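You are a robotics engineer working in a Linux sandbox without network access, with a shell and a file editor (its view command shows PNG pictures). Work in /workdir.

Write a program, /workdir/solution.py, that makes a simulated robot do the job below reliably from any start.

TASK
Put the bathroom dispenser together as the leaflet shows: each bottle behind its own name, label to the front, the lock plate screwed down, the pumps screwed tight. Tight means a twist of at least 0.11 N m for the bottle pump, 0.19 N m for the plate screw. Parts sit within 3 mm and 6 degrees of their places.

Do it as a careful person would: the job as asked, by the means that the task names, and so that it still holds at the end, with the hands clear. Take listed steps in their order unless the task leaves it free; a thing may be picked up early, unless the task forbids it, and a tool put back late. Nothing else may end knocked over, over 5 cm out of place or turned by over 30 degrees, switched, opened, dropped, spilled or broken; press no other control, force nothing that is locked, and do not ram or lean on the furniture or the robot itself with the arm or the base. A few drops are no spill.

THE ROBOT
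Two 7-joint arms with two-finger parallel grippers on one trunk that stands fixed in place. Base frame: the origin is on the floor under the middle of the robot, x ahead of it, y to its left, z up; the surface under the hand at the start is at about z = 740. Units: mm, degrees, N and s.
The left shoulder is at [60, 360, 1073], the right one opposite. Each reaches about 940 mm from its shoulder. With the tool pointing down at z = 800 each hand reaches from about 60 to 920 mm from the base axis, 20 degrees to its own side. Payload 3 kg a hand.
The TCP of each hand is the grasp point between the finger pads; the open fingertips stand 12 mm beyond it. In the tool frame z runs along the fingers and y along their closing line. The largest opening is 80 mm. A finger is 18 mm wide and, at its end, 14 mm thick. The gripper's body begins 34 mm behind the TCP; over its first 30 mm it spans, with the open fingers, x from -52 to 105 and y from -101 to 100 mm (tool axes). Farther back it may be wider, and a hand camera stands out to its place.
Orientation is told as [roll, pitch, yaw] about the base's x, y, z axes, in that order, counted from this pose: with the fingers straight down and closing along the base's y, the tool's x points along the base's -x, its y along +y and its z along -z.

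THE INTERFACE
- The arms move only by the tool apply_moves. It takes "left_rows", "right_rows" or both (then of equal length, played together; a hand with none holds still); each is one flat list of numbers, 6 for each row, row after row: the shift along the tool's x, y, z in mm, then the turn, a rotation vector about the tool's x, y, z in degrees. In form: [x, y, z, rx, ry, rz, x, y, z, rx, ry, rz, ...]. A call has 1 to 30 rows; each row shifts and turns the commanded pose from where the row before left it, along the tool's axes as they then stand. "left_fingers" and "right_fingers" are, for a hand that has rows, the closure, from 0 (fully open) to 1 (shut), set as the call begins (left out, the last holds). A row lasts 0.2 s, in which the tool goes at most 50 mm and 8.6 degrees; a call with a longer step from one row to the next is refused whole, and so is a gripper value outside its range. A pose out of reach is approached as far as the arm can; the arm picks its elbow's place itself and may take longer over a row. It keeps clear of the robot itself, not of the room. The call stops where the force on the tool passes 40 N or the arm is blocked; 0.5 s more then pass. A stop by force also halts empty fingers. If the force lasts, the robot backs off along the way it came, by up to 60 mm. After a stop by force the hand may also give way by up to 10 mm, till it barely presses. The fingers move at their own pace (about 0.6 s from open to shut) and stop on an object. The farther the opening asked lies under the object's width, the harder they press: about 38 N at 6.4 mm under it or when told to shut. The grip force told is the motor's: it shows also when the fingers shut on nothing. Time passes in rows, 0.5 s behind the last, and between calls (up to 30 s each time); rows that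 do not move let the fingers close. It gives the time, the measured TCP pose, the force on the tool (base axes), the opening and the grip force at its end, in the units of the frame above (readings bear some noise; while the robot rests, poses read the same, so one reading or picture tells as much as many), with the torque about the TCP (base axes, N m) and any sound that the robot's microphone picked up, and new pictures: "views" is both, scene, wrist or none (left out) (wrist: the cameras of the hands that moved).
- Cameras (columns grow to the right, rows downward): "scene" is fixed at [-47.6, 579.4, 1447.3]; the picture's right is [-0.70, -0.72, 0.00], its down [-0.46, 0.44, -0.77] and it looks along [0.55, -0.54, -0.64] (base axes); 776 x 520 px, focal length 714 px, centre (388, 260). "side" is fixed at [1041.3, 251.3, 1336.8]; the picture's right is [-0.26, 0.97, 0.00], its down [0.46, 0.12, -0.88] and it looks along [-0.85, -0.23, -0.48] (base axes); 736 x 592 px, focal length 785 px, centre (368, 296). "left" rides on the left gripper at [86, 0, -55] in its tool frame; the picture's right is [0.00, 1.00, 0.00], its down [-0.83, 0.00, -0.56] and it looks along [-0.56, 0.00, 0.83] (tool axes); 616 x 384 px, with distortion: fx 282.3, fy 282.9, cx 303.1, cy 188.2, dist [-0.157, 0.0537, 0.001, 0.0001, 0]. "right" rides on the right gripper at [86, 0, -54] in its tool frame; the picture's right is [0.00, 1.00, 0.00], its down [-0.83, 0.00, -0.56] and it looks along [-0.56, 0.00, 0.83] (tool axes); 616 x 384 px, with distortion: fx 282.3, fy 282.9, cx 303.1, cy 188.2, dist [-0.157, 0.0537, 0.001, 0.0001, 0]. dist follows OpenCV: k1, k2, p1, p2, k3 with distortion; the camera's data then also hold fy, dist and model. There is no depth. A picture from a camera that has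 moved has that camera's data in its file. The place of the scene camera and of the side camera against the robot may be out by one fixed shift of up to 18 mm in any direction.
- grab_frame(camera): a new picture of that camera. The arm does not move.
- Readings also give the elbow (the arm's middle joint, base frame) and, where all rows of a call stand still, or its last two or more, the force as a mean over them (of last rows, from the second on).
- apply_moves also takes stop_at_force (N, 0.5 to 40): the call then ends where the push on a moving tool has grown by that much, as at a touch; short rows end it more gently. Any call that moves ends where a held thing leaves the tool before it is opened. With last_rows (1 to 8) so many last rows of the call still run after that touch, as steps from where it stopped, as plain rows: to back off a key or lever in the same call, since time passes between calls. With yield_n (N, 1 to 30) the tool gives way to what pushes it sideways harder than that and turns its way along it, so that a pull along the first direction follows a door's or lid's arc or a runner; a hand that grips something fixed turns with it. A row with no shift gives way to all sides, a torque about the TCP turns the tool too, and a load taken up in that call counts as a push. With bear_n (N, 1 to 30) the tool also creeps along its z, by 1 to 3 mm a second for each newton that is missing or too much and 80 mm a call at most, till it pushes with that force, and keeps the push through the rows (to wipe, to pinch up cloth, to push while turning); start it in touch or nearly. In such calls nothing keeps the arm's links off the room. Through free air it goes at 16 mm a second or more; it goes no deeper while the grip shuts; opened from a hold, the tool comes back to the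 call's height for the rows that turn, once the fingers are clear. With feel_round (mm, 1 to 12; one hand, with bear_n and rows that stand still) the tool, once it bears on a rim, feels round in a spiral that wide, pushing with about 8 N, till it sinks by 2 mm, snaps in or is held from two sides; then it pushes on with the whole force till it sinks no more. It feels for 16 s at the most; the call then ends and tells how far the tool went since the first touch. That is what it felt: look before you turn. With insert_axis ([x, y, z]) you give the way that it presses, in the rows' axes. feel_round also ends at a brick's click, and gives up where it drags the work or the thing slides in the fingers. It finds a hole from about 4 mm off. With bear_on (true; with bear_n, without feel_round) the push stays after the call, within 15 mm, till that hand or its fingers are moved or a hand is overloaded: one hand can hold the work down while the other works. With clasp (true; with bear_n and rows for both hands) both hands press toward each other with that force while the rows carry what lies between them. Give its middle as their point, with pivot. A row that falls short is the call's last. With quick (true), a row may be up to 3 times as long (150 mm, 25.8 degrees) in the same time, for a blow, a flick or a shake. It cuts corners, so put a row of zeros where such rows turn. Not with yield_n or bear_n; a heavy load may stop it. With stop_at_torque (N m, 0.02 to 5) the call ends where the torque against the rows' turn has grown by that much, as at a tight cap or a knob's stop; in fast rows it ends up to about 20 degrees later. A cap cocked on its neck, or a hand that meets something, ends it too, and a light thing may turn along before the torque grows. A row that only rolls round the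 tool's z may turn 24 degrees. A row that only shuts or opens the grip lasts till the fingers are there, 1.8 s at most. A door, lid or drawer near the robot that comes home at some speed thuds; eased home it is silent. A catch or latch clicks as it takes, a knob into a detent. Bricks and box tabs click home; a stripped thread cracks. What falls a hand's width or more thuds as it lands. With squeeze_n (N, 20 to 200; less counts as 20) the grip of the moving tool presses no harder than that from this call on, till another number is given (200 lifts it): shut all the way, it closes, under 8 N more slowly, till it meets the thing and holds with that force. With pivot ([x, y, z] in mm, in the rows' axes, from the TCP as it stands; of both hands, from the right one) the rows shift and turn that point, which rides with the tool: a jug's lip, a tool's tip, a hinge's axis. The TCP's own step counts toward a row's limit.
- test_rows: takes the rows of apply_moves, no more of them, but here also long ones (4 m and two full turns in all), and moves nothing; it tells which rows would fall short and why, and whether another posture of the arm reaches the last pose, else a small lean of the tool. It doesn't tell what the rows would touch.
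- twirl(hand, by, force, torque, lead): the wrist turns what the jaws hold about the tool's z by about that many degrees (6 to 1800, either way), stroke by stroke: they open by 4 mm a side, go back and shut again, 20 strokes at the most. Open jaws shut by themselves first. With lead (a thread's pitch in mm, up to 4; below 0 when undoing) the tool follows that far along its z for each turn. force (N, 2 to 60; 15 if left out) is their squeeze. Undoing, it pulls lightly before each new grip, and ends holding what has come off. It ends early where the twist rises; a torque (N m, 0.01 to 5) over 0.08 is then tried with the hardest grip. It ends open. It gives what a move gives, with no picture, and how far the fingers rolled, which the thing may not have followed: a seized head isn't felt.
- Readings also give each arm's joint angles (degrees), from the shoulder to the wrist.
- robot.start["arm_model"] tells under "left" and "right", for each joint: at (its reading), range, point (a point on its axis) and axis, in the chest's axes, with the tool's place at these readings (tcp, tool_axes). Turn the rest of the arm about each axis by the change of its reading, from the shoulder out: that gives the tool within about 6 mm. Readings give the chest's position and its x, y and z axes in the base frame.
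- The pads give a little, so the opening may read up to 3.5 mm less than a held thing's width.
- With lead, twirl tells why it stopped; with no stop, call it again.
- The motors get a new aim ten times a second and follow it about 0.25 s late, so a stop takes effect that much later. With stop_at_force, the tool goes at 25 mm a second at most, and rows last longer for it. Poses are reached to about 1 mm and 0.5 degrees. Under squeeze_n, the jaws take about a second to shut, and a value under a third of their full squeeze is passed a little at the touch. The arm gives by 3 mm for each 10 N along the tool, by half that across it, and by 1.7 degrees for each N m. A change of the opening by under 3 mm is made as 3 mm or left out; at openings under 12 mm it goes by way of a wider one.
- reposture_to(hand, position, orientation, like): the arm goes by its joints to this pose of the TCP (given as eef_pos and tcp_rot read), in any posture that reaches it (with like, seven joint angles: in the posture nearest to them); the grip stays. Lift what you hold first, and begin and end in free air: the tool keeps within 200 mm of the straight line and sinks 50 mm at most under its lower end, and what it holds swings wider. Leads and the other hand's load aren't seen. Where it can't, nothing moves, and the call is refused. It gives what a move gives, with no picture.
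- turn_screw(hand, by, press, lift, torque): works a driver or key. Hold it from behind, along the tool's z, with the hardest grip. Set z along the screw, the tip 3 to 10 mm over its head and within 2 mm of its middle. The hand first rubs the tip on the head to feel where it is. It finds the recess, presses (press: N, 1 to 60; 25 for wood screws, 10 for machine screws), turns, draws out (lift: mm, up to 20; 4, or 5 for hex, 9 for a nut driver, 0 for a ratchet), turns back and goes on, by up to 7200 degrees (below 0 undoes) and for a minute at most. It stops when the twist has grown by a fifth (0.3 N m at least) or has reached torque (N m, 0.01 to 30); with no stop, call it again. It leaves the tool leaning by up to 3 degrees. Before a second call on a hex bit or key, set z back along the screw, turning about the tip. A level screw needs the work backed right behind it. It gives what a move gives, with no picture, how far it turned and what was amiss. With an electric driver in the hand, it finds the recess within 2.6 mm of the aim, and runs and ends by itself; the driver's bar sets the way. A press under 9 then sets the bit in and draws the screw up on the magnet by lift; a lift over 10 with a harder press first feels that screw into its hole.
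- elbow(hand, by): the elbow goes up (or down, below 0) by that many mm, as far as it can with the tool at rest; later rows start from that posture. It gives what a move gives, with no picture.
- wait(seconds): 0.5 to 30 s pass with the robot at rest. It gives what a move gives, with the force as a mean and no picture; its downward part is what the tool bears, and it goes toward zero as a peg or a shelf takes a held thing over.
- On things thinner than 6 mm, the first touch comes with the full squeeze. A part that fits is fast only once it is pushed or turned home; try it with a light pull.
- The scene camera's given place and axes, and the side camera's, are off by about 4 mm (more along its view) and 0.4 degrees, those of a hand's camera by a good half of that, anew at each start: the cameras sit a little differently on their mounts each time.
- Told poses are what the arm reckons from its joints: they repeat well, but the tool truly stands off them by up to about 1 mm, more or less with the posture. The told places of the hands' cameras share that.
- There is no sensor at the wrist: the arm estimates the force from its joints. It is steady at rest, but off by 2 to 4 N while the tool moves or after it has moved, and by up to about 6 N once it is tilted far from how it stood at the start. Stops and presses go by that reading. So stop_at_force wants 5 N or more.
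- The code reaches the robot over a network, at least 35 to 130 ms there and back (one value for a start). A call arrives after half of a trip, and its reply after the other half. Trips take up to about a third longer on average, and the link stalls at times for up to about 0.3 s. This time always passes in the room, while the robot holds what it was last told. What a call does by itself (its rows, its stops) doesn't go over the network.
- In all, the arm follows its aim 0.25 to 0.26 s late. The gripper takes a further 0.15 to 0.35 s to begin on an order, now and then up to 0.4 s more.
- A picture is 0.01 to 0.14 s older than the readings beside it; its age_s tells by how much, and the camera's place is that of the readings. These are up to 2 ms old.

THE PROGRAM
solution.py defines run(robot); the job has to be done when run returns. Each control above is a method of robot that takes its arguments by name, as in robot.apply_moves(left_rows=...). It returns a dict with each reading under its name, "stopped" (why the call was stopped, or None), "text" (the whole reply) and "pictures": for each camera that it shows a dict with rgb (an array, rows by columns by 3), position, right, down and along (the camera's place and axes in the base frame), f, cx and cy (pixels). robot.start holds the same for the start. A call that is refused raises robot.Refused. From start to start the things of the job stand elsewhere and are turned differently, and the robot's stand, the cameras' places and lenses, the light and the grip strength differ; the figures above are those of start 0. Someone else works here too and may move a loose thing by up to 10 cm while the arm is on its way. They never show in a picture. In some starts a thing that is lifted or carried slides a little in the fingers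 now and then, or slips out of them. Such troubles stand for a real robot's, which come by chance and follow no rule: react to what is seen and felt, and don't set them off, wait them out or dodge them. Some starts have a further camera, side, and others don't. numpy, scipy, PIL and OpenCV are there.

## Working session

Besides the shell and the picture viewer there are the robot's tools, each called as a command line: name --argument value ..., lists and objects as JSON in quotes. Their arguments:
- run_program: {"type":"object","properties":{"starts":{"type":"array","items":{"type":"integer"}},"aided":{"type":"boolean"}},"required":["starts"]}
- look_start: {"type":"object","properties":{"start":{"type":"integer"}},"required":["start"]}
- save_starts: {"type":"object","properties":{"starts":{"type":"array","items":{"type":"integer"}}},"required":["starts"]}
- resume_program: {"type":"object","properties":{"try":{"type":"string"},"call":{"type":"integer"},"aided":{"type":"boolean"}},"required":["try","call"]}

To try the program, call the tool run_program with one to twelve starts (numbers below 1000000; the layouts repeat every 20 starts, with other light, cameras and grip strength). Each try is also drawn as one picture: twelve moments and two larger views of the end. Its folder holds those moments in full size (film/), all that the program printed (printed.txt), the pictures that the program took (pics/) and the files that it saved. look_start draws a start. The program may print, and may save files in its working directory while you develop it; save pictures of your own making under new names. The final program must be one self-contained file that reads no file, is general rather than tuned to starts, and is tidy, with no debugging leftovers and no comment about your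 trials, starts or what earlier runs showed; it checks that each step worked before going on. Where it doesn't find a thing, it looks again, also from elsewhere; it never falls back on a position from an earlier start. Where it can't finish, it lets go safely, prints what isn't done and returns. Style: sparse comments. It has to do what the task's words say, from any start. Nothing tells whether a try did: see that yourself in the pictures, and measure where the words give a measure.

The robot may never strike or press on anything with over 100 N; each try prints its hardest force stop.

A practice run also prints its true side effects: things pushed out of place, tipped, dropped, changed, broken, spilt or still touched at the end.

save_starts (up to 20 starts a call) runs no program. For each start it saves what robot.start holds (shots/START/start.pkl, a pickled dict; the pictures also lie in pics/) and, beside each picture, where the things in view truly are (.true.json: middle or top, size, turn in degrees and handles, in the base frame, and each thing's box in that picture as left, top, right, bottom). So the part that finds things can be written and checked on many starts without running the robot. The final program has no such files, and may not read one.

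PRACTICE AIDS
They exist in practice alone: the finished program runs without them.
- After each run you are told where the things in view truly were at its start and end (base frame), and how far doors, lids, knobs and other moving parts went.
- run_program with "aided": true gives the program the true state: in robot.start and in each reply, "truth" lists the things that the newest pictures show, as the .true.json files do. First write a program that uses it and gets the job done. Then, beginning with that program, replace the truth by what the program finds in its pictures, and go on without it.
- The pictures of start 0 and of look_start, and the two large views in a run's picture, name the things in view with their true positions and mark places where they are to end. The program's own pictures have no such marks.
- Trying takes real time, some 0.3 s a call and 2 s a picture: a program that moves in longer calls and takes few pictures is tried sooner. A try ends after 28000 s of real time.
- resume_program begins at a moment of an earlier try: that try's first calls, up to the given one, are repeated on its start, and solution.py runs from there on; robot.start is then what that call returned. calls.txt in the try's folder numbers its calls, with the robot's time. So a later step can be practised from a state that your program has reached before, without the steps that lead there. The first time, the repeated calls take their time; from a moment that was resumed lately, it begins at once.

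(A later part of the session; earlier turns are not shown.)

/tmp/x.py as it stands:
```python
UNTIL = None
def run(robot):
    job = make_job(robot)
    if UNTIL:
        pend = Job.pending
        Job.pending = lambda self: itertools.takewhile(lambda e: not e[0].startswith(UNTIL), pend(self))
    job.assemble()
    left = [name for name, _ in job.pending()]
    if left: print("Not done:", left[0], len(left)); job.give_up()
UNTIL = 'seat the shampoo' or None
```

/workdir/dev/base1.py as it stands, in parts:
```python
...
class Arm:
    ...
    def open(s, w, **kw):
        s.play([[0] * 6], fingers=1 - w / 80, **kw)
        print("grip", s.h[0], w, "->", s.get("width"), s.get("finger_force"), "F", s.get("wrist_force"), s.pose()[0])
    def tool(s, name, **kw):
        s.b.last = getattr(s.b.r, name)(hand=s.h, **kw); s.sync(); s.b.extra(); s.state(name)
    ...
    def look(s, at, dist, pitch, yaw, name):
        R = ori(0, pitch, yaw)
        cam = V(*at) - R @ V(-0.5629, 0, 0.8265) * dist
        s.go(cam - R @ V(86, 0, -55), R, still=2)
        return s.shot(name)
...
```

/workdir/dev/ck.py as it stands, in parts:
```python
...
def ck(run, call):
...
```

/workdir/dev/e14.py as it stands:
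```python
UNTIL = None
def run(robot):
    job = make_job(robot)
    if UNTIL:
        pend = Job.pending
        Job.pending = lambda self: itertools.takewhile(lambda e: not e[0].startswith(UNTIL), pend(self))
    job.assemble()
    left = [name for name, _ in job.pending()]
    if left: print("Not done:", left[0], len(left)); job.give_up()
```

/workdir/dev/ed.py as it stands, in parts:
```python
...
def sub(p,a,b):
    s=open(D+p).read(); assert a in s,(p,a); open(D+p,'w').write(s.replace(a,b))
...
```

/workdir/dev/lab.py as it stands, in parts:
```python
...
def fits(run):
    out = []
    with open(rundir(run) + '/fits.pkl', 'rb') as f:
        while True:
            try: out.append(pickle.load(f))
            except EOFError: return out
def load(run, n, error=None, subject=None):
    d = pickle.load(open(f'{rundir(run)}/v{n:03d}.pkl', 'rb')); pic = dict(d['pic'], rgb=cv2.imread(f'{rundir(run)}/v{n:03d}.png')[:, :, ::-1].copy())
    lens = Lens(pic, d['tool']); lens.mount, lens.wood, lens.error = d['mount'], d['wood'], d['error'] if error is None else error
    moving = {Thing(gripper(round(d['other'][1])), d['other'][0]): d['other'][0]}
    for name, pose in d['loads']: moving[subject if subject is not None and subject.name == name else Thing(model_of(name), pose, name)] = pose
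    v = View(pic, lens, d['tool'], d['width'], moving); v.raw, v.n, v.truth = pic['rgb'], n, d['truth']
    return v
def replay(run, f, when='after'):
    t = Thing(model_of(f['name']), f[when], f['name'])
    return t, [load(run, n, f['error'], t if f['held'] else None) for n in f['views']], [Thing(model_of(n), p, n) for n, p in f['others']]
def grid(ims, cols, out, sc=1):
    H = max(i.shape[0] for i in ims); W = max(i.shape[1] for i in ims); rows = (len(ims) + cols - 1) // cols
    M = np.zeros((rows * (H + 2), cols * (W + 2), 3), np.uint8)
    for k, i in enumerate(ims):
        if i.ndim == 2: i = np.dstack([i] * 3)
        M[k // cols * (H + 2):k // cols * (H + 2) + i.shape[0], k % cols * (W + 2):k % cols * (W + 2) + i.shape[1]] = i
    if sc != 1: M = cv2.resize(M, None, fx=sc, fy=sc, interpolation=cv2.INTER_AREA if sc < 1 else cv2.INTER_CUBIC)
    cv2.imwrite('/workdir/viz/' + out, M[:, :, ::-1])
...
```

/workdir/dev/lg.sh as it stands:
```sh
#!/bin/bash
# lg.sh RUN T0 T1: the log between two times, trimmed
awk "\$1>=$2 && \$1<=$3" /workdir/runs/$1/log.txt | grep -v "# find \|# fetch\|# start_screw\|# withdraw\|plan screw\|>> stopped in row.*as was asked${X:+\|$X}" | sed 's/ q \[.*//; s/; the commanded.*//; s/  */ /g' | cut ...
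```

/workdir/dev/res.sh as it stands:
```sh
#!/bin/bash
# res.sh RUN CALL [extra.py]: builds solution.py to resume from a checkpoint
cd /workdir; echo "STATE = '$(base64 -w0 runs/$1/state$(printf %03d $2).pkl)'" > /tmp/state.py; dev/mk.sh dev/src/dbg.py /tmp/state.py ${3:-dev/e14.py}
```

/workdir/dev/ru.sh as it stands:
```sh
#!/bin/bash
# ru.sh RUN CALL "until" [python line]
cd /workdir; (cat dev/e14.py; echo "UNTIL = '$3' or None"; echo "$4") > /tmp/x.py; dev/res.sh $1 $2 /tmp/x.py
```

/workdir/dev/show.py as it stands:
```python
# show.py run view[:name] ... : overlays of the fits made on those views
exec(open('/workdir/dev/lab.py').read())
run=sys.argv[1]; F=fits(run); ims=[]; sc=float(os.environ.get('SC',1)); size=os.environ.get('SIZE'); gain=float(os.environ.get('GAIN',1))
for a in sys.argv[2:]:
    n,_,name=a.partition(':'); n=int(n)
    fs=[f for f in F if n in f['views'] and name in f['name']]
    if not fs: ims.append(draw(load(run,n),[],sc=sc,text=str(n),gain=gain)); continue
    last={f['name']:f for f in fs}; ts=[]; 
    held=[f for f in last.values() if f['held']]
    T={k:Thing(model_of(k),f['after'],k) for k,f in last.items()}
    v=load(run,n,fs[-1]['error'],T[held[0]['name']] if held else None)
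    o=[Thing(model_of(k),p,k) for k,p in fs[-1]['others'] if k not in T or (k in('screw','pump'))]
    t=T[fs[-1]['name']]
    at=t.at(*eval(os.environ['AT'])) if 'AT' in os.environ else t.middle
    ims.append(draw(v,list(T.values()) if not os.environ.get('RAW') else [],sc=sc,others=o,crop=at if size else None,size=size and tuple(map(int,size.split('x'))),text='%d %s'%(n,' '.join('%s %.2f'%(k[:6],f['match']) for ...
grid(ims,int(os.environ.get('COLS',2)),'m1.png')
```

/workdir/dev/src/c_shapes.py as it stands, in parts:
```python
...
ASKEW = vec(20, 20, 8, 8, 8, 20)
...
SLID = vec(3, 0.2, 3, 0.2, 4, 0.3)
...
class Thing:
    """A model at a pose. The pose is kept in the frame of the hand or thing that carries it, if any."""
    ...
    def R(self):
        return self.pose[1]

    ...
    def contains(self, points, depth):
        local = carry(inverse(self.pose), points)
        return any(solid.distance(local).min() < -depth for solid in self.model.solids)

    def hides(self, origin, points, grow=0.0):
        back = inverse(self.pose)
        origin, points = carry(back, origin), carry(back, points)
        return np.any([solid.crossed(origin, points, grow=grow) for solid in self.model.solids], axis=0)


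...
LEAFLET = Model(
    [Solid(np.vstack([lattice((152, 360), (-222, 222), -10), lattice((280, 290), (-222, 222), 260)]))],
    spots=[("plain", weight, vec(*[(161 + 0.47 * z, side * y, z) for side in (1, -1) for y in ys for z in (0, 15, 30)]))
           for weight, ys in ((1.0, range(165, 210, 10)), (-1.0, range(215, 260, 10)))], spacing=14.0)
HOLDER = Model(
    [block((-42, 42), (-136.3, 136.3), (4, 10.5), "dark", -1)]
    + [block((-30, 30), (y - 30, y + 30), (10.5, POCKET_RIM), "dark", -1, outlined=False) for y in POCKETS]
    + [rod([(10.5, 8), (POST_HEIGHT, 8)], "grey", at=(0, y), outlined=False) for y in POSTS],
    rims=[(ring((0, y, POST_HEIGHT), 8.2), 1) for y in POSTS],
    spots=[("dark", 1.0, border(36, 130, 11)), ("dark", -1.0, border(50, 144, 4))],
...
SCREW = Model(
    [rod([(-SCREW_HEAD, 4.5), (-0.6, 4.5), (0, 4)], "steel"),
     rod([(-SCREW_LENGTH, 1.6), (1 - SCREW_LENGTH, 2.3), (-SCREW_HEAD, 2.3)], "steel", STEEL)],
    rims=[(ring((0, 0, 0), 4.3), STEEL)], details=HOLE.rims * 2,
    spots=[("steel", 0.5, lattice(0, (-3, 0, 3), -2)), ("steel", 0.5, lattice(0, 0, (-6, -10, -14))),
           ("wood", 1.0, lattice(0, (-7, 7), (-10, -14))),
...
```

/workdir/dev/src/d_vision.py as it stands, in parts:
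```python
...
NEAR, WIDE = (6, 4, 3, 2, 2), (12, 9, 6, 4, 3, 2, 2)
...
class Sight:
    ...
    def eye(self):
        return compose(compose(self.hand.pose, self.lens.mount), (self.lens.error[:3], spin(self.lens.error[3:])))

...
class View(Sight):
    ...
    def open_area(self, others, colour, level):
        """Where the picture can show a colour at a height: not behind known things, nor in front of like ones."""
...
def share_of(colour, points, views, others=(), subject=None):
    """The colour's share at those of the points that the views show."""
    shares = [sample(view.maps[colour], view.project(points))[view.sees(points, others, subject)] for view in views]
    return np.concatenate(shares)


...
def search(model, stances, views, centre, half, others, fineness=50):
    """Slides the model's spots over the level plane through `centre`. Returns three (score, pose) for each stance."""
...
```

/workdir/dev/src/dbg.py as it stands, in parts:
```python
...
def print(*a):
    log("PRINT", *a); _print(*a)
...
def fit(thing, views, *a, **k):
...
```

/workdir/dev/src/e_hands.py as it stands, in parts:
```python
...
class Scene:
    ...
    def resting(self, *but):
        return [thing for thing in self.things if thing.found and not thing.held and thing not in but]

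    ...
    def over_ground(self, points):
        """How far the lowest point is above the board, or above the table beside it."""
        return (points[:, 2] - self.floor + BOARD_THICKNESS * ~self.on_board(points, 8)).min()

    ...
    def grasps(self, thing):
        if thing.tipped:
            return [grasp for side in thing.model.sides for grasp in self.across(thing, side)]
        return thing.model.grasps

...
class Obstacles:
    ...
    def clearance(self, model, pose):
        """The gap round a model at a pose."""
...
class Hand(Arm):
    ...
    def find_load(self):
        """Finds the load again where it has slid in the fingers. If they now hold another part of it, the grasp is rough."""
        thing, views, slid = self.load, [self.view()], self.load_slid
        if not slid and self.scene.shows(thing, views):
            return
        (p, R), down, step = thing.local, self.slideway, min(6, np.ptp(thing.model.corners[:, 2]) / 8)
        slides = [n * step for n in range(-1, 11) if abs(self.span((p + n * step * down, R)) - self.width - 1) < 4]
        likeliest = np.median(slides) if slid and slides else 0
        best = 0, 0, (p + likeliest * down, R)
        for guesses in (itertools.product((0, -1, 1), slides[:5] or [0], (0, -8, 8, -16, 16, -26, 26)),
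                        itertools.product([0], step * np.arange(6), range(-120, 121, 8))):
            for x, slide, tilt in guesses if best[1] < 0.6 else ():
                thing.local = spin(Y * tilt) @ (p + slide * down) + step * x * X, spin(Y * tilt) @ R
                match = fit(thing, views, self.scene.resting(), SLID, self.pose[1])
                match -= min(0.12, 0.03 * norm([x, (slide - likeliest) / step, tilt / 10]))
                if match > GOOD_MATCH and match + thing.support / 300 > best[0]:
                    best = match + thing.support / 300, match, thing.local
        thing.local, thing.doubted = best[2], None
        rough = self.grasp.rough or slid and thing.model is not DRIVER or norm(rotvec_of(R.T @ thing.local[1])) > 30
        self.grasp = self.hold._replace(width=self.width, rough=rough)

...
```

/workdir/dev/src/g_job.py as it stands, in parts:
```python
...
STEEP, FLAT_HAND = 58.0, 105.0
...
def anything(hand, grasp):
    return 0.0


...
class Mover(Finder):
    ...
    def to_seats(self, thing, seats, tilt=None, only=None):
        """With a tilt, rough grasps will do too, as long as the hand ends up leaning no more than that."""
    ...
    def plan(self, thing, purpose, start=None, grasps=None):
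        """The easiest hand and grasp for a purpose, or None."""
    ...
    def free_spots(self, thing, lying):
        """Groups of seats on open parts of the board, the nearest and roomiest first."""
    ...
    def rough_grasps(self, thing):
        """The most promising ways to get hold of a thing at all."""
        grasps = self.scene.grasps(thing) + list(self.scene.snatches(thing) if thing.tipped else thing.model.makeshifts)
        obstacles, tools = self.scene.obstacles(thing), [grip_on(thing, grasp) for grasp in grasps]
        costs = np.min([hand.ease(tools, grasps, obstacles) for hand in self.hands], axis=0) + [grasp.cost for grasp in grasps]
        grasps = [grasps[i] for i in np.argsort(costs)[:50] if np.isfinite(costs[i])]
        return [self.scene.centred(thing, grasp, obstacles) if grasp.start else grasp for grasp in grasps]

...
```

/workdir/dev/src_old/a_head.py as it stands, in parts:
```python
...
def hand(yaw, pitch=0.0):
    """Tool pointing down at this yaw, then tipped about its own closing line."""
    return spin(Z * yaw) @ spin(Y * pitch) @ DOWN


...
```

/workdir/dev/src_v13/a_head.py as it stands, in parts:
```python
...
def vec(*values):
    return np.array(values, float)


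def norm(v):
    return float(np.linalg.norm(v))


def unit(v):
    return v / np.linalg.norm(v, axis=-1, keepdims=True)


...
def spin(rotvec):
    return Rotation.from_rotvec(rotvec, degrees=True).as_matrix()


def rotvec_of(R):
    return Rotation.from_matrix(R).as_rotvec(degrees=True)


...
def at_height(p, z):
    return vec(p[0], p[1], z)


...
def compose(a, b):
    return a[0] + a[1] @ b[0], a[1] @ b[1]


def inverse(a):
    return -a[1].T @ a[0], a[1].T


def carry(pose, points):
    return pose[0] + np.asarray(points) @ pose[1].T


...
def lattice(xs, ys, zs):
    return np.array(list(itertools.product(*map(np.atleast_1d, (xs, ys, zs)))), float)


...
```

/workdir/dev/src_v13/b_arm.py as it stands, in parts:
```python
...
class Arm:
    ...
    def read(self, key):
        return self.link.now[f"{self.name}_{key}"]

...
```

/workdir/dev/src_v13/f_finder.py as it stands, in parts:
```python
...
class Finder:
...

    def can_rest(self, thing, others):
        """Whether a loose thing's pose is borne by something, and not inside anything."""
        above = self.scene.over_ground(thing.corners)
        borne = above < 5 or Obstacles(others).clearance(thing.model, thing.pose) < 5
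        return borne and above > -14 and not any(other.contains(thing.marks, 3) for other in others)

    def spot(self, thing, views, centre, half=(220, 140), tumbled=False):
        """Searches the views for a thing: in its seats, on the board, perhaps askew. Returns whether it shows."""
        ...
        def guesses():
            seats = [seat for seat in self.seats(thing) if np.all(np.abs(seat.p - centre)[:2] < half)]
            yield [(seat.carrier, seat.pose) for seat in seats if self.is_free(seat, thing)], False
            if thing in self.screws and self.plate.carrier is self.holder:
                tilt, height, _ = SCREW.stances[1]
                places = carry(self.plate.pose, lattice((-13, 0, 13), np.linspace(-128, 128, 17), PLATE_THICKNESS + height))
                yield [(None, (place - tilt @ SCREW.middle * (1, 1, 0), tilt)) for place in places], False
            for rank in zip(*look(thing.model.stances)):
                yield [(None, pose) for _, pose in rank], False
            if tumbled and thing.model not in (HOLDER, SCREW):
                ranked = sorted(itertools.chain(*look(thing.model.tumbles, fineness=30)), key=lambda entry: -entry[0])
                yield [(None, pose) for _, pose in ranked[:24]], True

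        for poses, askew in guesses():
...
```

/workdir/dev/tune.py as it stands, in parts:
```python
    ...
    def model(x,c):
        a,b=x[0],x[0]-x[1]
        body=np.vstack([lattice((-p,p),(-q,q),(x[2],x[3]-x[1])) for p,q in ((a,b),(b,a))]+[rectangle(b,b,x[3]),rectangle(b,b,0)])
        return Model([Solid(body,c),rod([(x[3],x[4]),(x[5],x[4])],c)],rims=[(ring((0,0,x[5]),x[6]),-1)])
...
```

View /workdir/runs/058_start94/film.png

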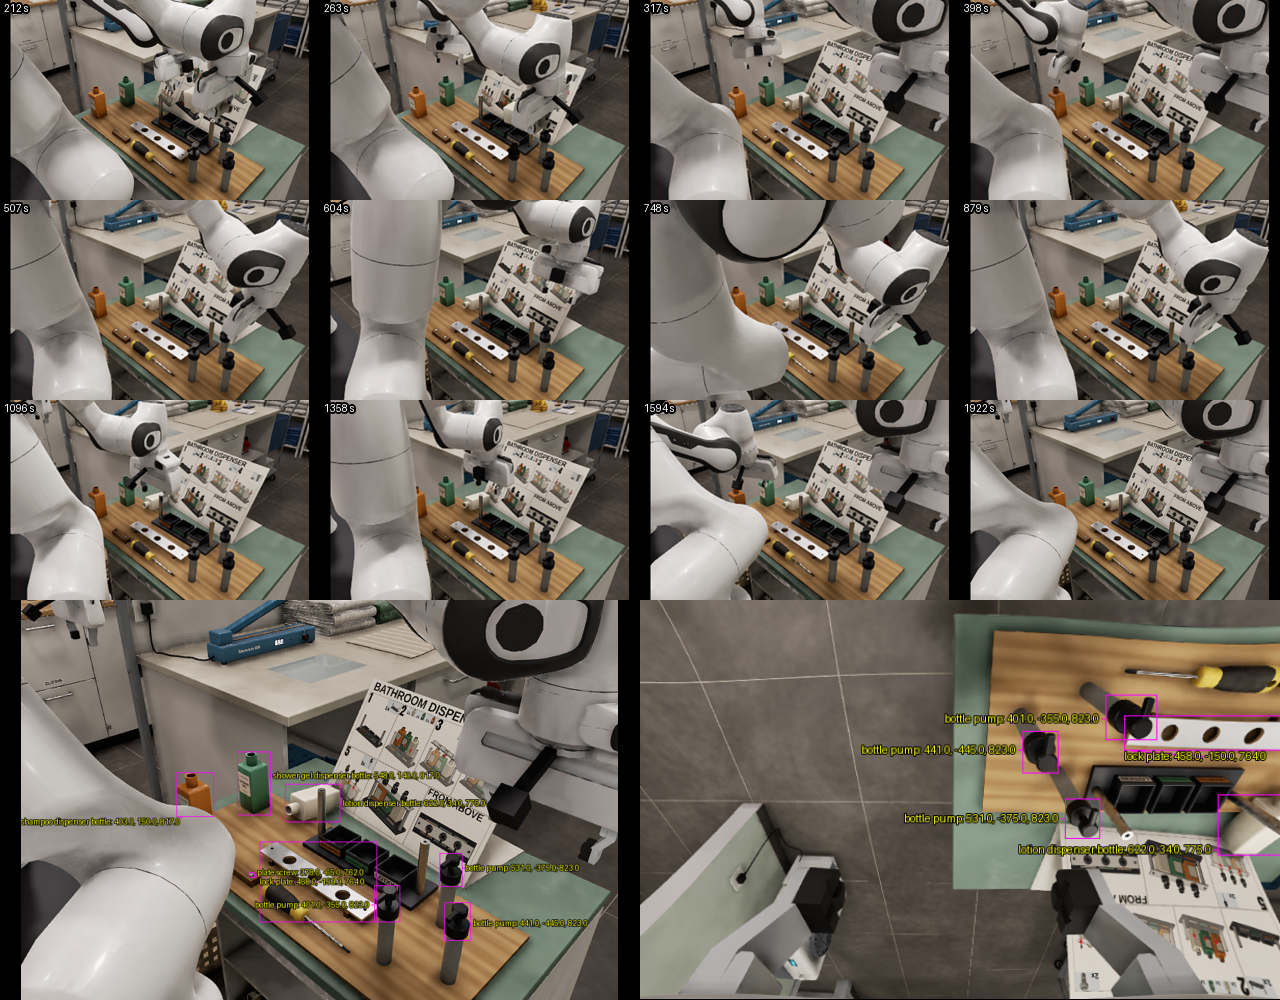

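```bash
cd /workdir; cat dev/ck.py; python dev/show.py 058_start94 37:zz 38:zz 39:zz 41:zz
```

```text
# loads a checkpoint offline: job = ck('049_start37', 594)
exec(open('/workdir/dev/lab.py').read())
import io, json
def log(*a): pass
def st(*a): pass
def vs_truth(t): return ''
def ck(run, call):
    start = pickle.load(open('/workdir/shots/0/start.pkl', 'rb'))
    class Rb: pass
    d = {k: v for k, v in globals().items() if isinstance(v, (type, Model))}; d.update({"B" + k: v for k, v in BOTTLES.items()}); d.update(robot=Rb(), now=dict(start))
    class U(pickle.Unpickler):
        def persistent_load(self, k): return d[k]
        def find_class(self, m, n): return globals()[n] if n in globals() and m not in ('collections', 'builtins') and not m.startswith('numpy') else super().find_class(m, n)
    job = U(open(f'{rundir(run)}/state{call:03d}.pkl', 'rb')).load()[0]
    for h in job.hands:
        p, R = h.aim; h.link.now.update({h.name + '_eef_pos': p, h.name + '_tcp_rot': Rotation.from_matrix(R @ DOWN).as_euler('xyz', degrees=True), h.name + '_joint angles': h.seed(p, R)})
    return job
def describe(thing, g):
    p, R = grip_on(thing, g); s = "at %s yaw %.0f" % (p.round(), swing_twist(R)[1])
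    s += " z%.0f lean%.0f open%.0f cost%.1f" % (g.pose[0][2], np.degrees(np.arccos(-R[2, 2])), g.opening, g.cost)
    if g.start: s += " skew%.0f off%.0f" % (norm(rotvec_of(g.start[1] @ g.pose[1].T)), norm(g.start[0] - g.pose[0]))
    return s
```

View /workdir/viz/m1.png

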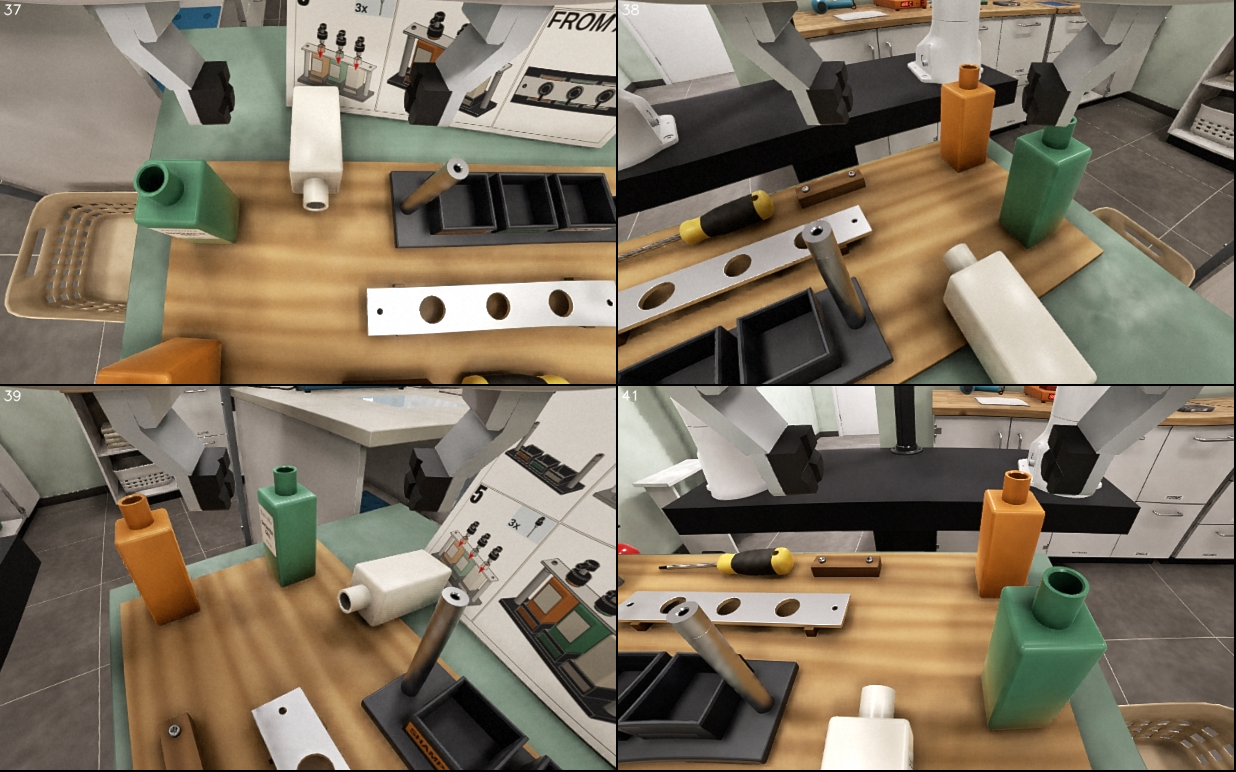

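```bash
cd /workdir; cat > /tmp/e.py <<'E'
exec(open('/workdir/dev/ed.py').read())
sub('f_finder.py','''    def can_rest(self, thing, others):
        """Whether a loose thing's pose is borne by something, and not inside anything."""
        above = self.scene.over_ground(thing.corners)
        borne = above < 5 or Obstacles(others).clearance(thing.model, thing.pose) < 5
        return borne and above > -14 and not any(other.contains(thing.marks, 3) for other in others)
''','''    def can_rest(self, thing, others, slack=0):
        """Whether a loose thing's pose is borne by something, and not inside anything firm."""
        above = self.scene.over_ground(thing.corners)
        if above < -14 or any(other.contains(thing.marks, 3 + slack) for other in others if other.model is not LEAFLET):
            return False
        return above < 5 + slack or Obstacles(others).clearance(thing.model, thing.pose) < 5 + slack
''')
sub('f_finder.py','''                yield [(None, pose) for _, pose in ranked[:24]], True
''','''                borne = (pose for _, pose in ranked if self.can_rest(Thing(thing.model, pose), others, 10))
                yield [(None, pose) for pose in itertools.islice(borne, 24)], True
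''')
E
python /tmp/e.py; cat > /tmp/t2.py <<'E'
exec(open('/workdir/dev/ck.py').read())
job=ck('058_start94',158); b=job.bottles[2]
for ns,c in (((37,38,39),(555,33,750)),((40,41,42),(478,70,750)),((43,44,45),(478,-150,750))):
    vs=[load('058_start94',n) for n in ns]; b.phantoms=[]
    t=time.time(); print(job.spot(b,vs,vec(*c),tumbled=True),b.match,b.middle,b.R[:,2],time.time()-t)
E
python /tmp/t2.py; ls dev/*.py
```

```text
False 0.45 [524.4   32.92 773.61] [1. 0. 0.] 10.538575172424316
False 0.45 [524.4   32.92 773.61] [1. 0. 0.] 10.743316411972046
False 0.45 [524.4   32.92 773.61] [1. 0. 0.] 10.982568502426147
dev/base0.py
dev/base1.py
dev/ck.py
dev/e1.py
dev/e10.py
dev/e11.py
dev/e12.py
dev/e13.py
dev/e14.py
dev/e15.py
dev/e16.py
dev/e17.py
dev/e18.py
dev/e19.py
dev/e2.py
dev/e20.py
dev/e3.py
dev/e4.py
dev/e5.py
dev/e6.py
dev/e7.py
dev/e8.py
dev/e9.py
dev/ed.py
dev/k1.py
dev/kin.py
dev/lab.py
dev/mc.py
dev/mock.py
dev/mont.py
dev/show.py
dev/t1.py
dev/t10.py
dev/t11.py
dev/t12.py
dev/t13.py
dev/t14.py
dev/t15.py
dev/t16.py
dev/t17.py
dev/t18.py
dev/t19.py
dev/t2.py
dev/t20.py
dev/t21.py
dev/t22.py
dev/t23.py
dev/t24.py
dev/t25.py
dev/t26.py
dev/t27.py
dev/t28.py
dev/t29.py
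dev/t3.py
dev/t30.py
dev/t31.py
dev/t32.py
dev/t33.py
dev/t34.py
dev/t35.py
dev/t36.py
dev/t37.py
dev/t38.py
dev/t39.py
dev/t4.py
dev/t40.py
dev/t41.py
dev/t42.py
dev/t43.py
dev/t44.py
dev/t5.py
dev/t6.py
dev/t7.py
dev/t8.py
dev/t9.py
dev/tune.py
dev/vt.py
```

```bash
cd /workdir; cat > /tmp/t2.py <<'E'
exec(open('/workdir/dev/ck.py').read())
job=ck('058_start94',158); b=job.bottles[2]; b.found=False
vs=[load('058_start94',n) for n in (37,38,39)]
others=job.scene.resting()
print(job.scene.leaflet.pose[0], job.board.p)
for pitch in (81,90,99):
  b.pose=(vec(689,34,775+(90-pitch)*-1),spin(Y*-pitch))
  for o in (others,[t for t in others if t.model is not LEAFLET]):
    b.pose=(vec(689,34,775+(90-pitch)*-1),spin(Y*-pitch))
    print(pitch,fit(b,vs,o,ASKEW,reaches=WIDE),b.p,b.R[:,2],job.can_rest(b,others))
pose=b.pose
for c,w,P in b.model.spots: print(c,w,[share_of(c,carry(pose,P),[v]).mean().round(2) for v in vs])
r=search(b.model,b.model.stances,vs,vec(555,33,job.scene.floor),(220,140),others)
for s in r:
  for sc,(p,R) in s: print(round(sc,2),p,R[:,2])
r=sorted(itertools.chain(*search(b.model,b.model.tumbles,vs,vec(555,33,job.scene.floor),(220,140),others,30)),key=lambda e:-e[0])
k=0
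for i,(sc,(p,R)) in enumerate(r):
  if job.can_rest(Thing(b.model,(p,R)),others,10):
    k+=1
    if k<8 or norm(p-pose[0])<20: print(i,k,round(sc,2),p,R[:,2])
    if k>60: break
grid([np.uint8(255*np.dstack([v.maps['light'],v.maps['light']*v.open_area(others,'light',790),v.open_area(others,'light',790)*0.5]))[::-1,::-1] for v in vs],2,'m1.png')
E
python /tmp/t2.py
```

```text
[ 479.52 -142.11  748.61] [ 479.52 -147.11  748.61]
81 0.9774854 [689.63  33.01 763.31] [-0.98 -0.    0.17] True
81 0.9752476 [689.96  32.48 764.37] [-0.99  0.    0.16] True
90 0.9775266 [689.67  32.98 763.44] [-0.99 -0.    0.17] True
90 0.9752053 [689.97  32.47 764.4 ] [-0.99  0.    0.16] True
99 0.9811342 [689.69  32.92 763.58] [-0.99  0.    0.17] True
99 0.97517025 [689.96  32.45 764.43] [-0.99  0.01  0.16] True
light 0.6 [np.float32(0.65), np.float32(0.75), np.float32(0.72)]
light 0.4 [np.float32(0.84), np.float32(0.81), np.float32(0.72)]
light -0.4 [np.float32(0.21), np.float32(0.4), np.float32(0.32)]
light -0.4 [np.float32(0.37), np.float32(0.64), np.float32(0.58)]
0.31 [626.42  15.15 748.61] [0. 0. 1.]
0.29 [595.17  35.23 748.61] [0. 0. 1.]
0.27 [615.26  33.   748.61] [0. 0. 1.]
0.35 [655.43 -33.95 773.61] [-0.67  0.74  0.  ]
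0.34 [659.89 -25.03 773.61] [-0.74  0.67  0.  ]
0.34 [557.23 144.59 773.61] [ 0.41 -0.91  0.  ]
2 1 0.47 [629.39 -15.36 870.58] [-0.28  0.48 -0.83]
6 2 0.46 [621.95 -15.36 856.58] [-0.23  0.51 -0.83]
7 3 0.46 [465.73 152.03 919.85] [-0.66  0.73 -0.16]
10 4 0.45 [636.83  -7.92 870.58] [-0.37  0.42 -0.83]
18 5 0.45 [447.13 137.15 922.9 ] [-0.29  0.9  -0.33]
19 6 0.45 [428.53 129.71 922.9 ] [-0.1   0.94 -0.33]
20 7 0.44 [636.83  14.4  856.58] [-0.51  0.23 -0.83]
```

View /workdir/viz/m1.png

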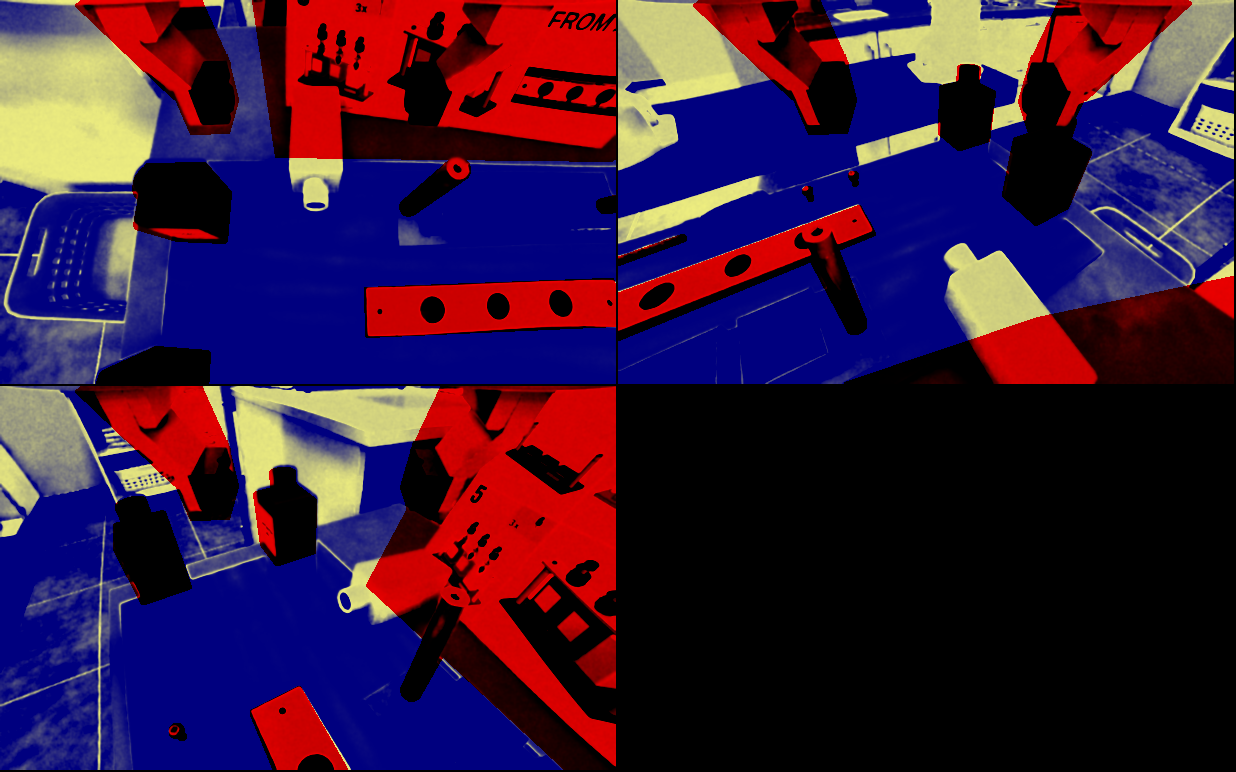

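```bash
cd /workdir; cat > /tmp/e.py <<'E'
exec(open('/workdir/dev/ed.py').read())
sub('f_finder.py','''            if tumbled and thing.model not in (HOLDER, SCREW):
''','''            if tumbled and thing.model not in (HOLDER, SCREW):
                by_leaflet = look(thing.model.stances, others=[other for other in others if other.model is not LEAFLET])
                yield [(None, pose) for _, pose in itertools.chain(*by_leaflet)], True
''')
E
python /tmp/e.py; cat > /tmp/t2.py <<'E'
exec(open('/workdir/dev/ck.py').read())
job=ck('058_start94',158); b=job.bottles[2]
for ns,c in (((37,38,39),(555,33,750)),((40,41,42),(478,70,750)),((43,44,45),(478,-150,750))):
    vs=[load('058_start94',n) for n in ns]; b.phantoms=[]
    t=time.time(); print(job.spot(b,vs,vec(*c),tumbled=True),b.match,b.middle,b.R[:,2],time.time()-t)
    if b.found:
        seat=job.holder.seat(0,-70,12)
        for stops in [sum(itertools.islice(job.free_spots(b, False), 4), [])]:
            print(job.plan(b,job.to_seats(b,stops,STEEP)), len(job.rough_grasps(b)))
E
python /tmp/t2.py
cat > /tmp/t1.py <<'E'
exec(open('/workdir/dev/lab.py').read())
for run in ('057_start94','058_start94'):
  F=fits(run)
  f0=[f for f in F if 32 in f['views']][0]
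  t,vs,o=replay(run,f0,'before'); v=vs[0]; tool=v.hand.pose
  p,R=compose(inverse(tool),t.pose); print(p,rotvec_of(R.T@inverse(t.model.grasps[0].pose)[1]))
  down=unit(-tool[1][2]*(1,0,1)+0.01*Z)
  ground=at_height(tool[0],750)+lattice(range(-300,301,15),range(-300,301,15),0)
  out=[]
  for slide in 6*np.arange(-3,6):
    for tilt in range(-120,121,8):
      t.pose=compose(tool,(spin(Y*tilt)@(p+slide*down),spin(Y*tilt)@R))
      m=fit(t,vs,o,SLID,tool[1])
      w=share_of('wood',ground[t.hides(v.eye[0],ground)],vs,(),t)
      out.append((m,w.sum()/(len(w)+1),len(w),t.support,slide,tilt,compose(inverse(tool),t.pose)[0]))
  for e in sorted(out,key=lambda e:-e[0])[:8]: print('%.2f wood %.2f n %d sup %.0f slide %d tilt %d'%e[:6],e[6])
E
python /tmp/t1.py
```

```text
True 0.87754554 [623.65  32.95 774.91] [-0.99 -0.    0.17] 1.8704156875610352
None 9
True 0.4656692385673523 [720.98 -76.61 778.03] [ 0.97 -0.24  0.03] 11.166131973266602
None 0
False 0.45 [720.98 -76.61 778.03] [ 0.97 -0.24  0.03] 11.31126856803894
[  0.1   -0.25 101.53] [ 0.39  0.16 -0.22]
0.71 wood 0.26 n 664 sup 59 slide -6 tilt 80 [94.01 -0.25 16.96]
0.69 wood 0.26 n 656 sup 71 slide 30 tilt 80 [126.05  -0.25  25.17]
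0.67 wood 0.26 n 797 sup 57 slide 24 tilt 88 [121.01  -0.17   3.26]
0.67 wood 0.26 n 684 sup 65 slide 18 tilt 80 [122.12  -0.14  18.  ]
0.67 wood 0.26 n 658 sup 58 slide 0 tilt 80 [98.76 -0.22 18.36]
0.66 wood 0.26 n 796 sup 52 slide 12 tilt 88 [114.22  -0.15   3.16]
0.63 wood 0.26 n 648 sup 74 slide -18 tilt 80 [82.98 -0.2  15.51]
0.63 wood 0.24 n 468 sup 95 slide 24 tilt 56 [100.85  -0.26  76.44]
[  0.21  -0.32 101.53] [ 0.45  0.2  -0.16]
0.73 wood 0.27 n 661 sup 61 slide -6 tilt 80 [94.05 -0.28 17.15]
0.68 wood 0.27 n 666 sup 57 slide -12 tilt 80 [88.32 -0.25 15.39]
0.66 wood 0.27 n 662 sup 61 slide 0 tilt 80 [98.09 -0.26 17.49]
0.65 wood 0.27 n 799 sup 55 slide 18 tilt 88 [120.07  -0.21   2.62]
0.63 wood 0.26 n 466 sup 96 slide 24 tilt 56 [100.83  -0.33  76.41]
0.63 wood 0.27 n 652 sup 75 slide -18 tilt 80 [83.17 -0.28 15.35]
0.62 wood 0.26 n 789 sup 56 slide 30 tilt 88 [128.65  -0.41   7.91]
0.60 wood 0.27 n 791 sup 51 slide 12 tilt 88 [113.44  -0.24   3.37]
```

```bash
cd /workdir; sed -i 's/m=fit(t,vs,o,SLID,tool\[1\])/m=fit(t,vs,o,SLID,tool[1],WIDE)/; s/np.arange(-3,6)/np.arange(-1,5)/; s/range(-120,121,8)/range(-120,49,8)/' /tmp/t1.py; time python /tmp/t1.py
```

```text
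[  0.1   -0.25 101.53] [ 0.39  0.16 -0.22]
0.71 wood 0.15 n 64 sup 103 slide 0 tilt -64 [-100.05   -0.27   36.23]
0.69 wood 0.15 n 64 sup 96 slide 6 tilt -64 [-100.18   -0.26   37.88]
0.66 wood 0.15 n 64 sup 97 slide 12 tilt -64 [-100.18   -0.27   38.72]
0.62 wood 0.16 n 65 sup 91 slide -6 tilt -64 [-99.55  -0.26  35.25]
0.60 wood 0.11 n 55 sup 105 slide 18 tilt -72 [-102.37   -0.25   28.96]
0.56 wood 0.12 n 56 sup 103 slide 12 tilt -72 [-101.98   -0.26   27.53]
0.55 wood 0.20 n 123 sup 83 slide -6 tilt -112 [-86.84  -0.26 -31.69]
0.55 wood 0.25 n 436 sup 89 slide 24 tilt 48 [93.07 -0.29 82.7 ]
[  0.21  -0.32 101.53] [ 0.45  0.2  -0.16]
0.69 wood 0.16 n 63 sup 107 slide 6 tilt -64 [-100.82   -0.36   36.31]
0.69 wood 0.16 n 63 sup 104 slide 0 tilt -64 [-100.41   -0.36   36.45]
0.61 wood 0.17 n 64 sup 97 slide -6 tilt -64 [-99.53  -0.33  34.88]
0.58 wood 0.18 n 112 sup 80 slide -6 tilt -120 [-79.42  -0.62 -44.85]
0.57 wood 0.13 n 55 sup 104 slide 18 tilt -72 [-102.3    -0.34   29.04]
0.53 wood 0.15 n 48 sup 81 slide 18 tilt -64 [-91.28  -0.25  43.69]
0.53 wood 0.13 n 55 sup 103 slide 12 tilt -72 [-102.09   -0.34   28.21]
0.53 wood 0.14 n 56 sup 104 slide -6 tilt -72 [-100.73   -0.34   26.77]
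real	0m13.210s
user	0m13.063s
sys	0m0.085s
```

```bash
cd /workdir; cat > /tmp/e.py <<'E'
exec(open('/workdir/dev/ed.py').read())
sub('e_hands.py','''        for guesses in (itertools.product((0, -1, 1), slides[:5] or [0], (0, -8, 8, -16, 16, -26, 26)),
                        itertools.product([0], step * np.arange(6), range(-120, 121, 8))):
''','''        for reaches, guesses in ((NEAR, itertools.product((0, -1, 1), slides[:5] or [0], (0, -8, 8, -16, 16, -26, 26))),
                                 (WIDE, itertools.product([0], step * np.arange(-1, 5), range(-120, 49, 8)))):
''')
sub('e_hands.py','''self.scene.resting(), SLID, self.pose[1])
''','''self.scene.resting(), SLID, self.pose[1], reaches)
''')
E
python /tmp/e.py; dev/ru.sh 056_start94 87 "seat the shampoo" "TRIES = 5"
```

```text
2878 solution.py
```

resume_program --try "056_start94" --call 87 --aided true

```text
start 94: the program ran to its end; ended at 565 s after 157 calls; force stops 0; side effects: none; picture: runs/059_start94/film.png
truly, at the start (base frame, mm): shampoo dispenser bottle middle [403.0, 150.0, 817.0], turned -90.0 degrees; shower gel dispenser bottle middle [548.0, 140.0, 817.0], turned -90.0 degrees; lotion dispenser bottle middle [458.0, 43.0, 817.0], turned 147.0 degrees; lock plate middle [458.0, -150.0, 764.0], turned -90.0 degrees; bottle pump middle [401.0, -355.0, 823.0], turned -90.0 degrees; bottle pump middle [441.0, -445.0, 823.0], turned -90.0 degrees; bottle pump middle [531.0, -375.0, 823.0], turned -90.0 degrees; plate screw middle [378.0, -5.0, 762.0], turned -90.0 degrees; plate screw middle [378.0, -65.0, 762.0], turned -90.0 degrees; cross screwdriver middle [378.0, -210.0, 765.0], turned -90.0 degrees; dispenser holder middle [563.0, -150.0, 811.0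], turned -90.0 degrees; dispenser job board middle [478.0, -150.0, 800.0], turned -90.0 degrees; dispenser leaflet middle [737.0, -143.0, 873.0], turned -90.0 degrees
truly, at the end (base frame, mm): shampoo dispenser bottle middle [403.0, 150.0, 817.0], turned -90.0 degrees; shower gel dispenser bottle middle [548.0, 140.0, 817.0], turned -90.0 degrees; lotion dispenser bottle middle [563.0, -255.0, 829.0], turned -90.0 degrees; lock plate middle [458.0, -150.0, 764.0], turned -90.0 degrees; bottle pump middle [401.0, -355.0, 823.0], turned -90.0 degrees; bottle pump middle [441.0, -445.0, 823.0], turned -90.0 degrees; bottle pump middle [531.0, -375.0, 823.0], turned -90.0 degrees; plate screw middle [378.0, -5.0, 762.0], turned -90.0 degrees; plate screw middle [378.0, -65.0, 762.0], turned -90.0 degrees; dispenser holder middle [562.0, -185.0, 811.0], turned -90.0 degrees; dispenser job board middle [478.0, -150.0, 800.0], turned -90.0 degrees; cross screwdriver middle [378.0, -210.0, 765.0], turned -90.0 degrees; dispenser leaflet middle [737.0, -143.0, 873.0], turned -90.0 degrees
Could not seat the lotion bottle: the lotion bottle is not where it was.
Could not seat the lotion bottle: the lotion bottle is not where it was.
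```

```bash
cd /workdir; dev/ru.sh 056_start90 143 "put in the" "TRIES = 7"
```

```text
2878 solution.py
```

resume_program --try "056_start90" --call 143 --aided true

```text
start 90: the program ran to its end; ended at 781 s after 233 calls; force stops 0; side effects: none; picture: runs/060_start90/film.png
truly, at the start (base frame, mm): shampoo dispenser bottle middle [366.0, 266.0, 817.0], turned -163.0 degrees; shower gel dispenser bottle middle [498.0, 240.0, 817.0], turned -90.0 degrees; lotion dispenser bottle middle [400.0, 158.0, 817.0], turned -26.0 degrees; lock plate middle [408.0, -50.0, 764.0], turned -90.0 degrees; bottle pump middle [351.0, -255.0, 823.0], turned -90.0 degrees; bottle pump middle [395.0, -316.0, 764.0], turned -94.0 degrees; bottle pump middle [481.0, -275.0, 823.0], turned -90.0 degrees; plate screw middle [338.0, 137.0, 753.0], turned 128.0 degrees; plate screw middle [354.0, 50.0, 753.0], turned 142.0 degrees; dispenser leaflet middle [685.0, -50.0, 873.0], turned -90.0 degrees; dispenser holder middle [513.0, -50.0, 811.0], turned -90.0 degrees; dispenser job board middle [428.0, -50.0, 800.0], turned -90.0 degrees; cross screwdriver middle [328.0, -110.0, 765.0], turned -90.0 degrees
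truly, at the end (base frame, mm): shampoo dispenser bottle middle [515.0, 20.0, 829.0], turned -89.0 degrees; shower gel dispenser bottle middle [498.0, 240.0, 817.0], turned -90.0 degrees; lotion dispenser bottle middle [517.0, -120.0, 829.0], turned -89.0 degrees; lock plate middle [454.0, -211.0, 759.0], turned -89.0 degrees; bottle pump middle [352.0, -256.0, 823.0], turned -90.0 degrees; bottle pump middle [401.0, -316.0, 767.0], turned -110.0 degrees; bottle pump middle [482.0, -275.0, 823.0], turned -90.0 degrees; plate screw middle [338.0, 137.0, 753.0], turned 129.0 degrees; plate screw middle [354.0, 49.0, 753.0], turned 142.0 degrees
Could not take the lock plate: no hand can get at the lock plate.
Could not take the lock plate: no hand can get at the lock plate.
Could not take the lock plate: no hand can get at the lock plate.
Could not take the lock plate: no hand can get at the lock plate.
Could not take the lock plate: no hand can get at the lock plate.
Could not take the lock plate: no hand can get at the lock plate.
Could not take the lock plate: no hand can get at the lock plate.
Not done: take the lock plate 3
```

```bash
cd /workdir; W=170 X="settle" dev/lg.sh 060_start90 0 460 | grep -v "pump\|holder" | head -50; grep -a "=====" runs/060_start90/log.txt
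```

```text
 249 view 42 right [ 446.9 -221.8 963.5] [0.1, 18.0, -0.2]
 255 view 43 right [ 495.2 -220.8 949.1] [0.0, -13.9, 180.0]
 258 view 44 right [ 471.8 -316.8 988.4] [0.3, -14.2, 119.8]
 258 # spot lock plate call 149
 258 fit lock plate m0.48 v42,43,44 [ 415.1 -168.8 761.8] yaw 0.1 tilt 0.0 d [-1.4 -1.5 0. ] 0.1 | err 0.1 1.2 1.3 tyaw 0 tilt 5
 258 fit lock plate m1.00 v42,43,44 [ 415.2 -169.1 760.7] yaw 0.4 tilt 4.8 d [-1.3 -1.7 -1.1] 4.8 | err 0.2 0.7 0.2 tyaw 0 tilt 5
 269 view 45 right [ 450.7 -174.5 969.9] [0.1, -0.1, -179.9]
 269 fit lock plate m1.00 v45 [ 415.3 -169.2 760.7] yaw 0.3 tilt 4.8 d [ 0.1 -0.1 0. ] 0.1 | err 0.3 0.6 0.2 tyaw 0 tilt 5
 269 plan lock plate None 0.0s
 269 # shift lock plate call 151
 269 plan lock plate None 0.0s
 269 # sweep lock plate call 151
 269 # push lock plate call 151
 283 view 46 left [398.6 -10.3 929.9] [-0.1, 0.0, 6.2]
 283 fit lock plate m1.00 v46 [ 416.3 -169. 760.7] yaw 0.7 tilt 4.8 d [1. 0.1 0. ] 0.3 | err 1.3 0.8 0.2 tyaw 0 tilt 5
 289 sink -> False l [398.3 -10.7 769. ] [0.0, 0.0, 6.2] F [-0.6, 1.3, 0.2] Tz 0.1 w 0.0
 291 sink -> False l [398.4 -10.5 763.6] [-0.1, 0.0, 6.2] F [0.7, -0.8, 0.6] Tz 0.18 w 0.0
 293 sink -> False l [402. -44. 763.4] [-0.1, 0.1, 6.2] F [0.4, 2.5, -0.4] Tz -0.19 w 0.0
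 306 view 47 right [ 436.2 -174.9 931.6] [0.2, 18.0, 60.2]
 306 fit lock plate m0.99 v47 [ 418.8 -195.3 760.7] yaw 1.1 tilt 4.8 d [-0.6 3.5 0. ] 0.4 | err -0.2 -0.5 1.2 tyaw 1 tilt 4
 306 plan lock plate None 0.0s
 306 PRINT Could not take the lock plate: no hand can get at the lock plate.
 314 @ unwind right [-48. -26. 75. 136. 15. 67. -46.] -> [-28. -30. 0. 145. 0. 64. -28.] [ 400. -540. 1090.]
 324 view 48 right [455.2 -54.3 932.1] [0.2, -14.3, -0.1]
 324 ===== take the lock plate call 183
 324 # take_plate call 183
 327 view 49 right [ 448.6 -219.4 932.8] [-0.3, 18.2, -30.4]
 327 fit lock plate m0.97 v49 [ 418.8 -195.6 760.7] yaw 1.2 tilt 4.8 d [ 0.1 -0.3 0. ] 0.1 | err -0.1 -0.8 1.2 tyaw 1 tilt 4
 327 plan lock plate None 0.0s
 327 # shift lock plate call 185
 327 plan lock plate None 0.0s
 327 # sweep lock plate call 185
 327 # push lock plate call 185
 345 view 50 left [ 372.4 -170.6 930.2] [0.0, -0.2, -112.5]
 345 fit lock plate m0.99 v50 [ 418.7 -194.1 760.7] yaw 1.2 tilt 4.8 d [-0.2 1.5 0. ] 0.1 | err -0.3 0.7 1.2 tyaw 1 tilt 4
 350 sink -> False l [ 372.9 -170.3 769.6] [0.0, -0.2, -112.0] F [0.0, -0.5, 1.6] Tz 0.26 w 0.0
 351 sink -> False l [ 372.8 -170.5 763.6] [0.0, -0.2, -112.0] F [0.1, 0.2, 0.8] Tz 0.17 w 0.0
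 353 sink -> False l [ 404.8 -183.2 764.1] [0.0, -0.2, -112.0] F [-1.1, 0.7, 0.9] Tz 0.04 w 0.0
 366 view 51 right [ 476.2 -193.5 931.7] [-0.1, 18.0, 30.1]
 366 fit lock plate m0.44 v51 [ 444.1 -204.7 760.7] yaw -2.1 tilt 4.8 d [-2.6 0.5 0. ] 3.3 | err 2.1 -1.9 3.2 tyaw -2 tilt 21
 373 view 52 right [ 503.5 -244.1 931.4] [0.2, -14.3, 149.9]
 373 fit lock plate m0.33 v52 [ 446.9 -205.6 760.7] yaw -2.7 tilt 4.8 d [ 0.2 -0.3 0. ] 3.9 | err 4.9 -2.8 3.2 tyaw -2 tilt 21
 373 fit lock plate m0.35 v52 [ 445.2 -205.3 760.7] yaw -3.6 tilt 4.8 d [-1.5 -0.1 0. ] 4.8 | err 3.2 -2.5 3.2 tyaw -2 tilt 21
 373 fit lock plate m0.38 v52 [ 449.8 -137.1 765.3] yaw -2.5 tilt 4.8 d [ 1.1 12.5 0. ] 1.1 | err 7.8 65.7 7.8 tyaw -2 tilt 21
 373 fit lock plate m0.42 v52 [ 451.3 -137.1 767.6] yaw -2.9 tilt 4.8 d [ 0.8 -15.4 0. ] 0.7 | err 9.3 65.7 10.1 tyaw -2 tilt 21
 377 view 53 right [ 525.2 -204.6 949.8] [0.1, -14.0, 179.8]
 380 view 54 right [ 446.9 -237.2 963.1] [0.1, 0.0, 89.8]
 387 @ elbow right [-47. -45. 74. 147. 50. 60. 49.] 1313.9 -> [ -8. -16. 36. 151. 14. 43. 76.] 1395.0
 387 view 55 right [ 430.3 -177.9 963.5] [-0.2, -0.2, -60.1]
 387 # spot lock plate call 209
 ===== take the lock plate call 143
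 324 ===== take the lock plate call 183
 411 ===== take the lock plate call 223
 476 ===== take the lock plate call 252
 551 ===== take the lock plate call 281
 627 ===== take the lock plate call 313
 705 ===== take the lock plate call 345
```

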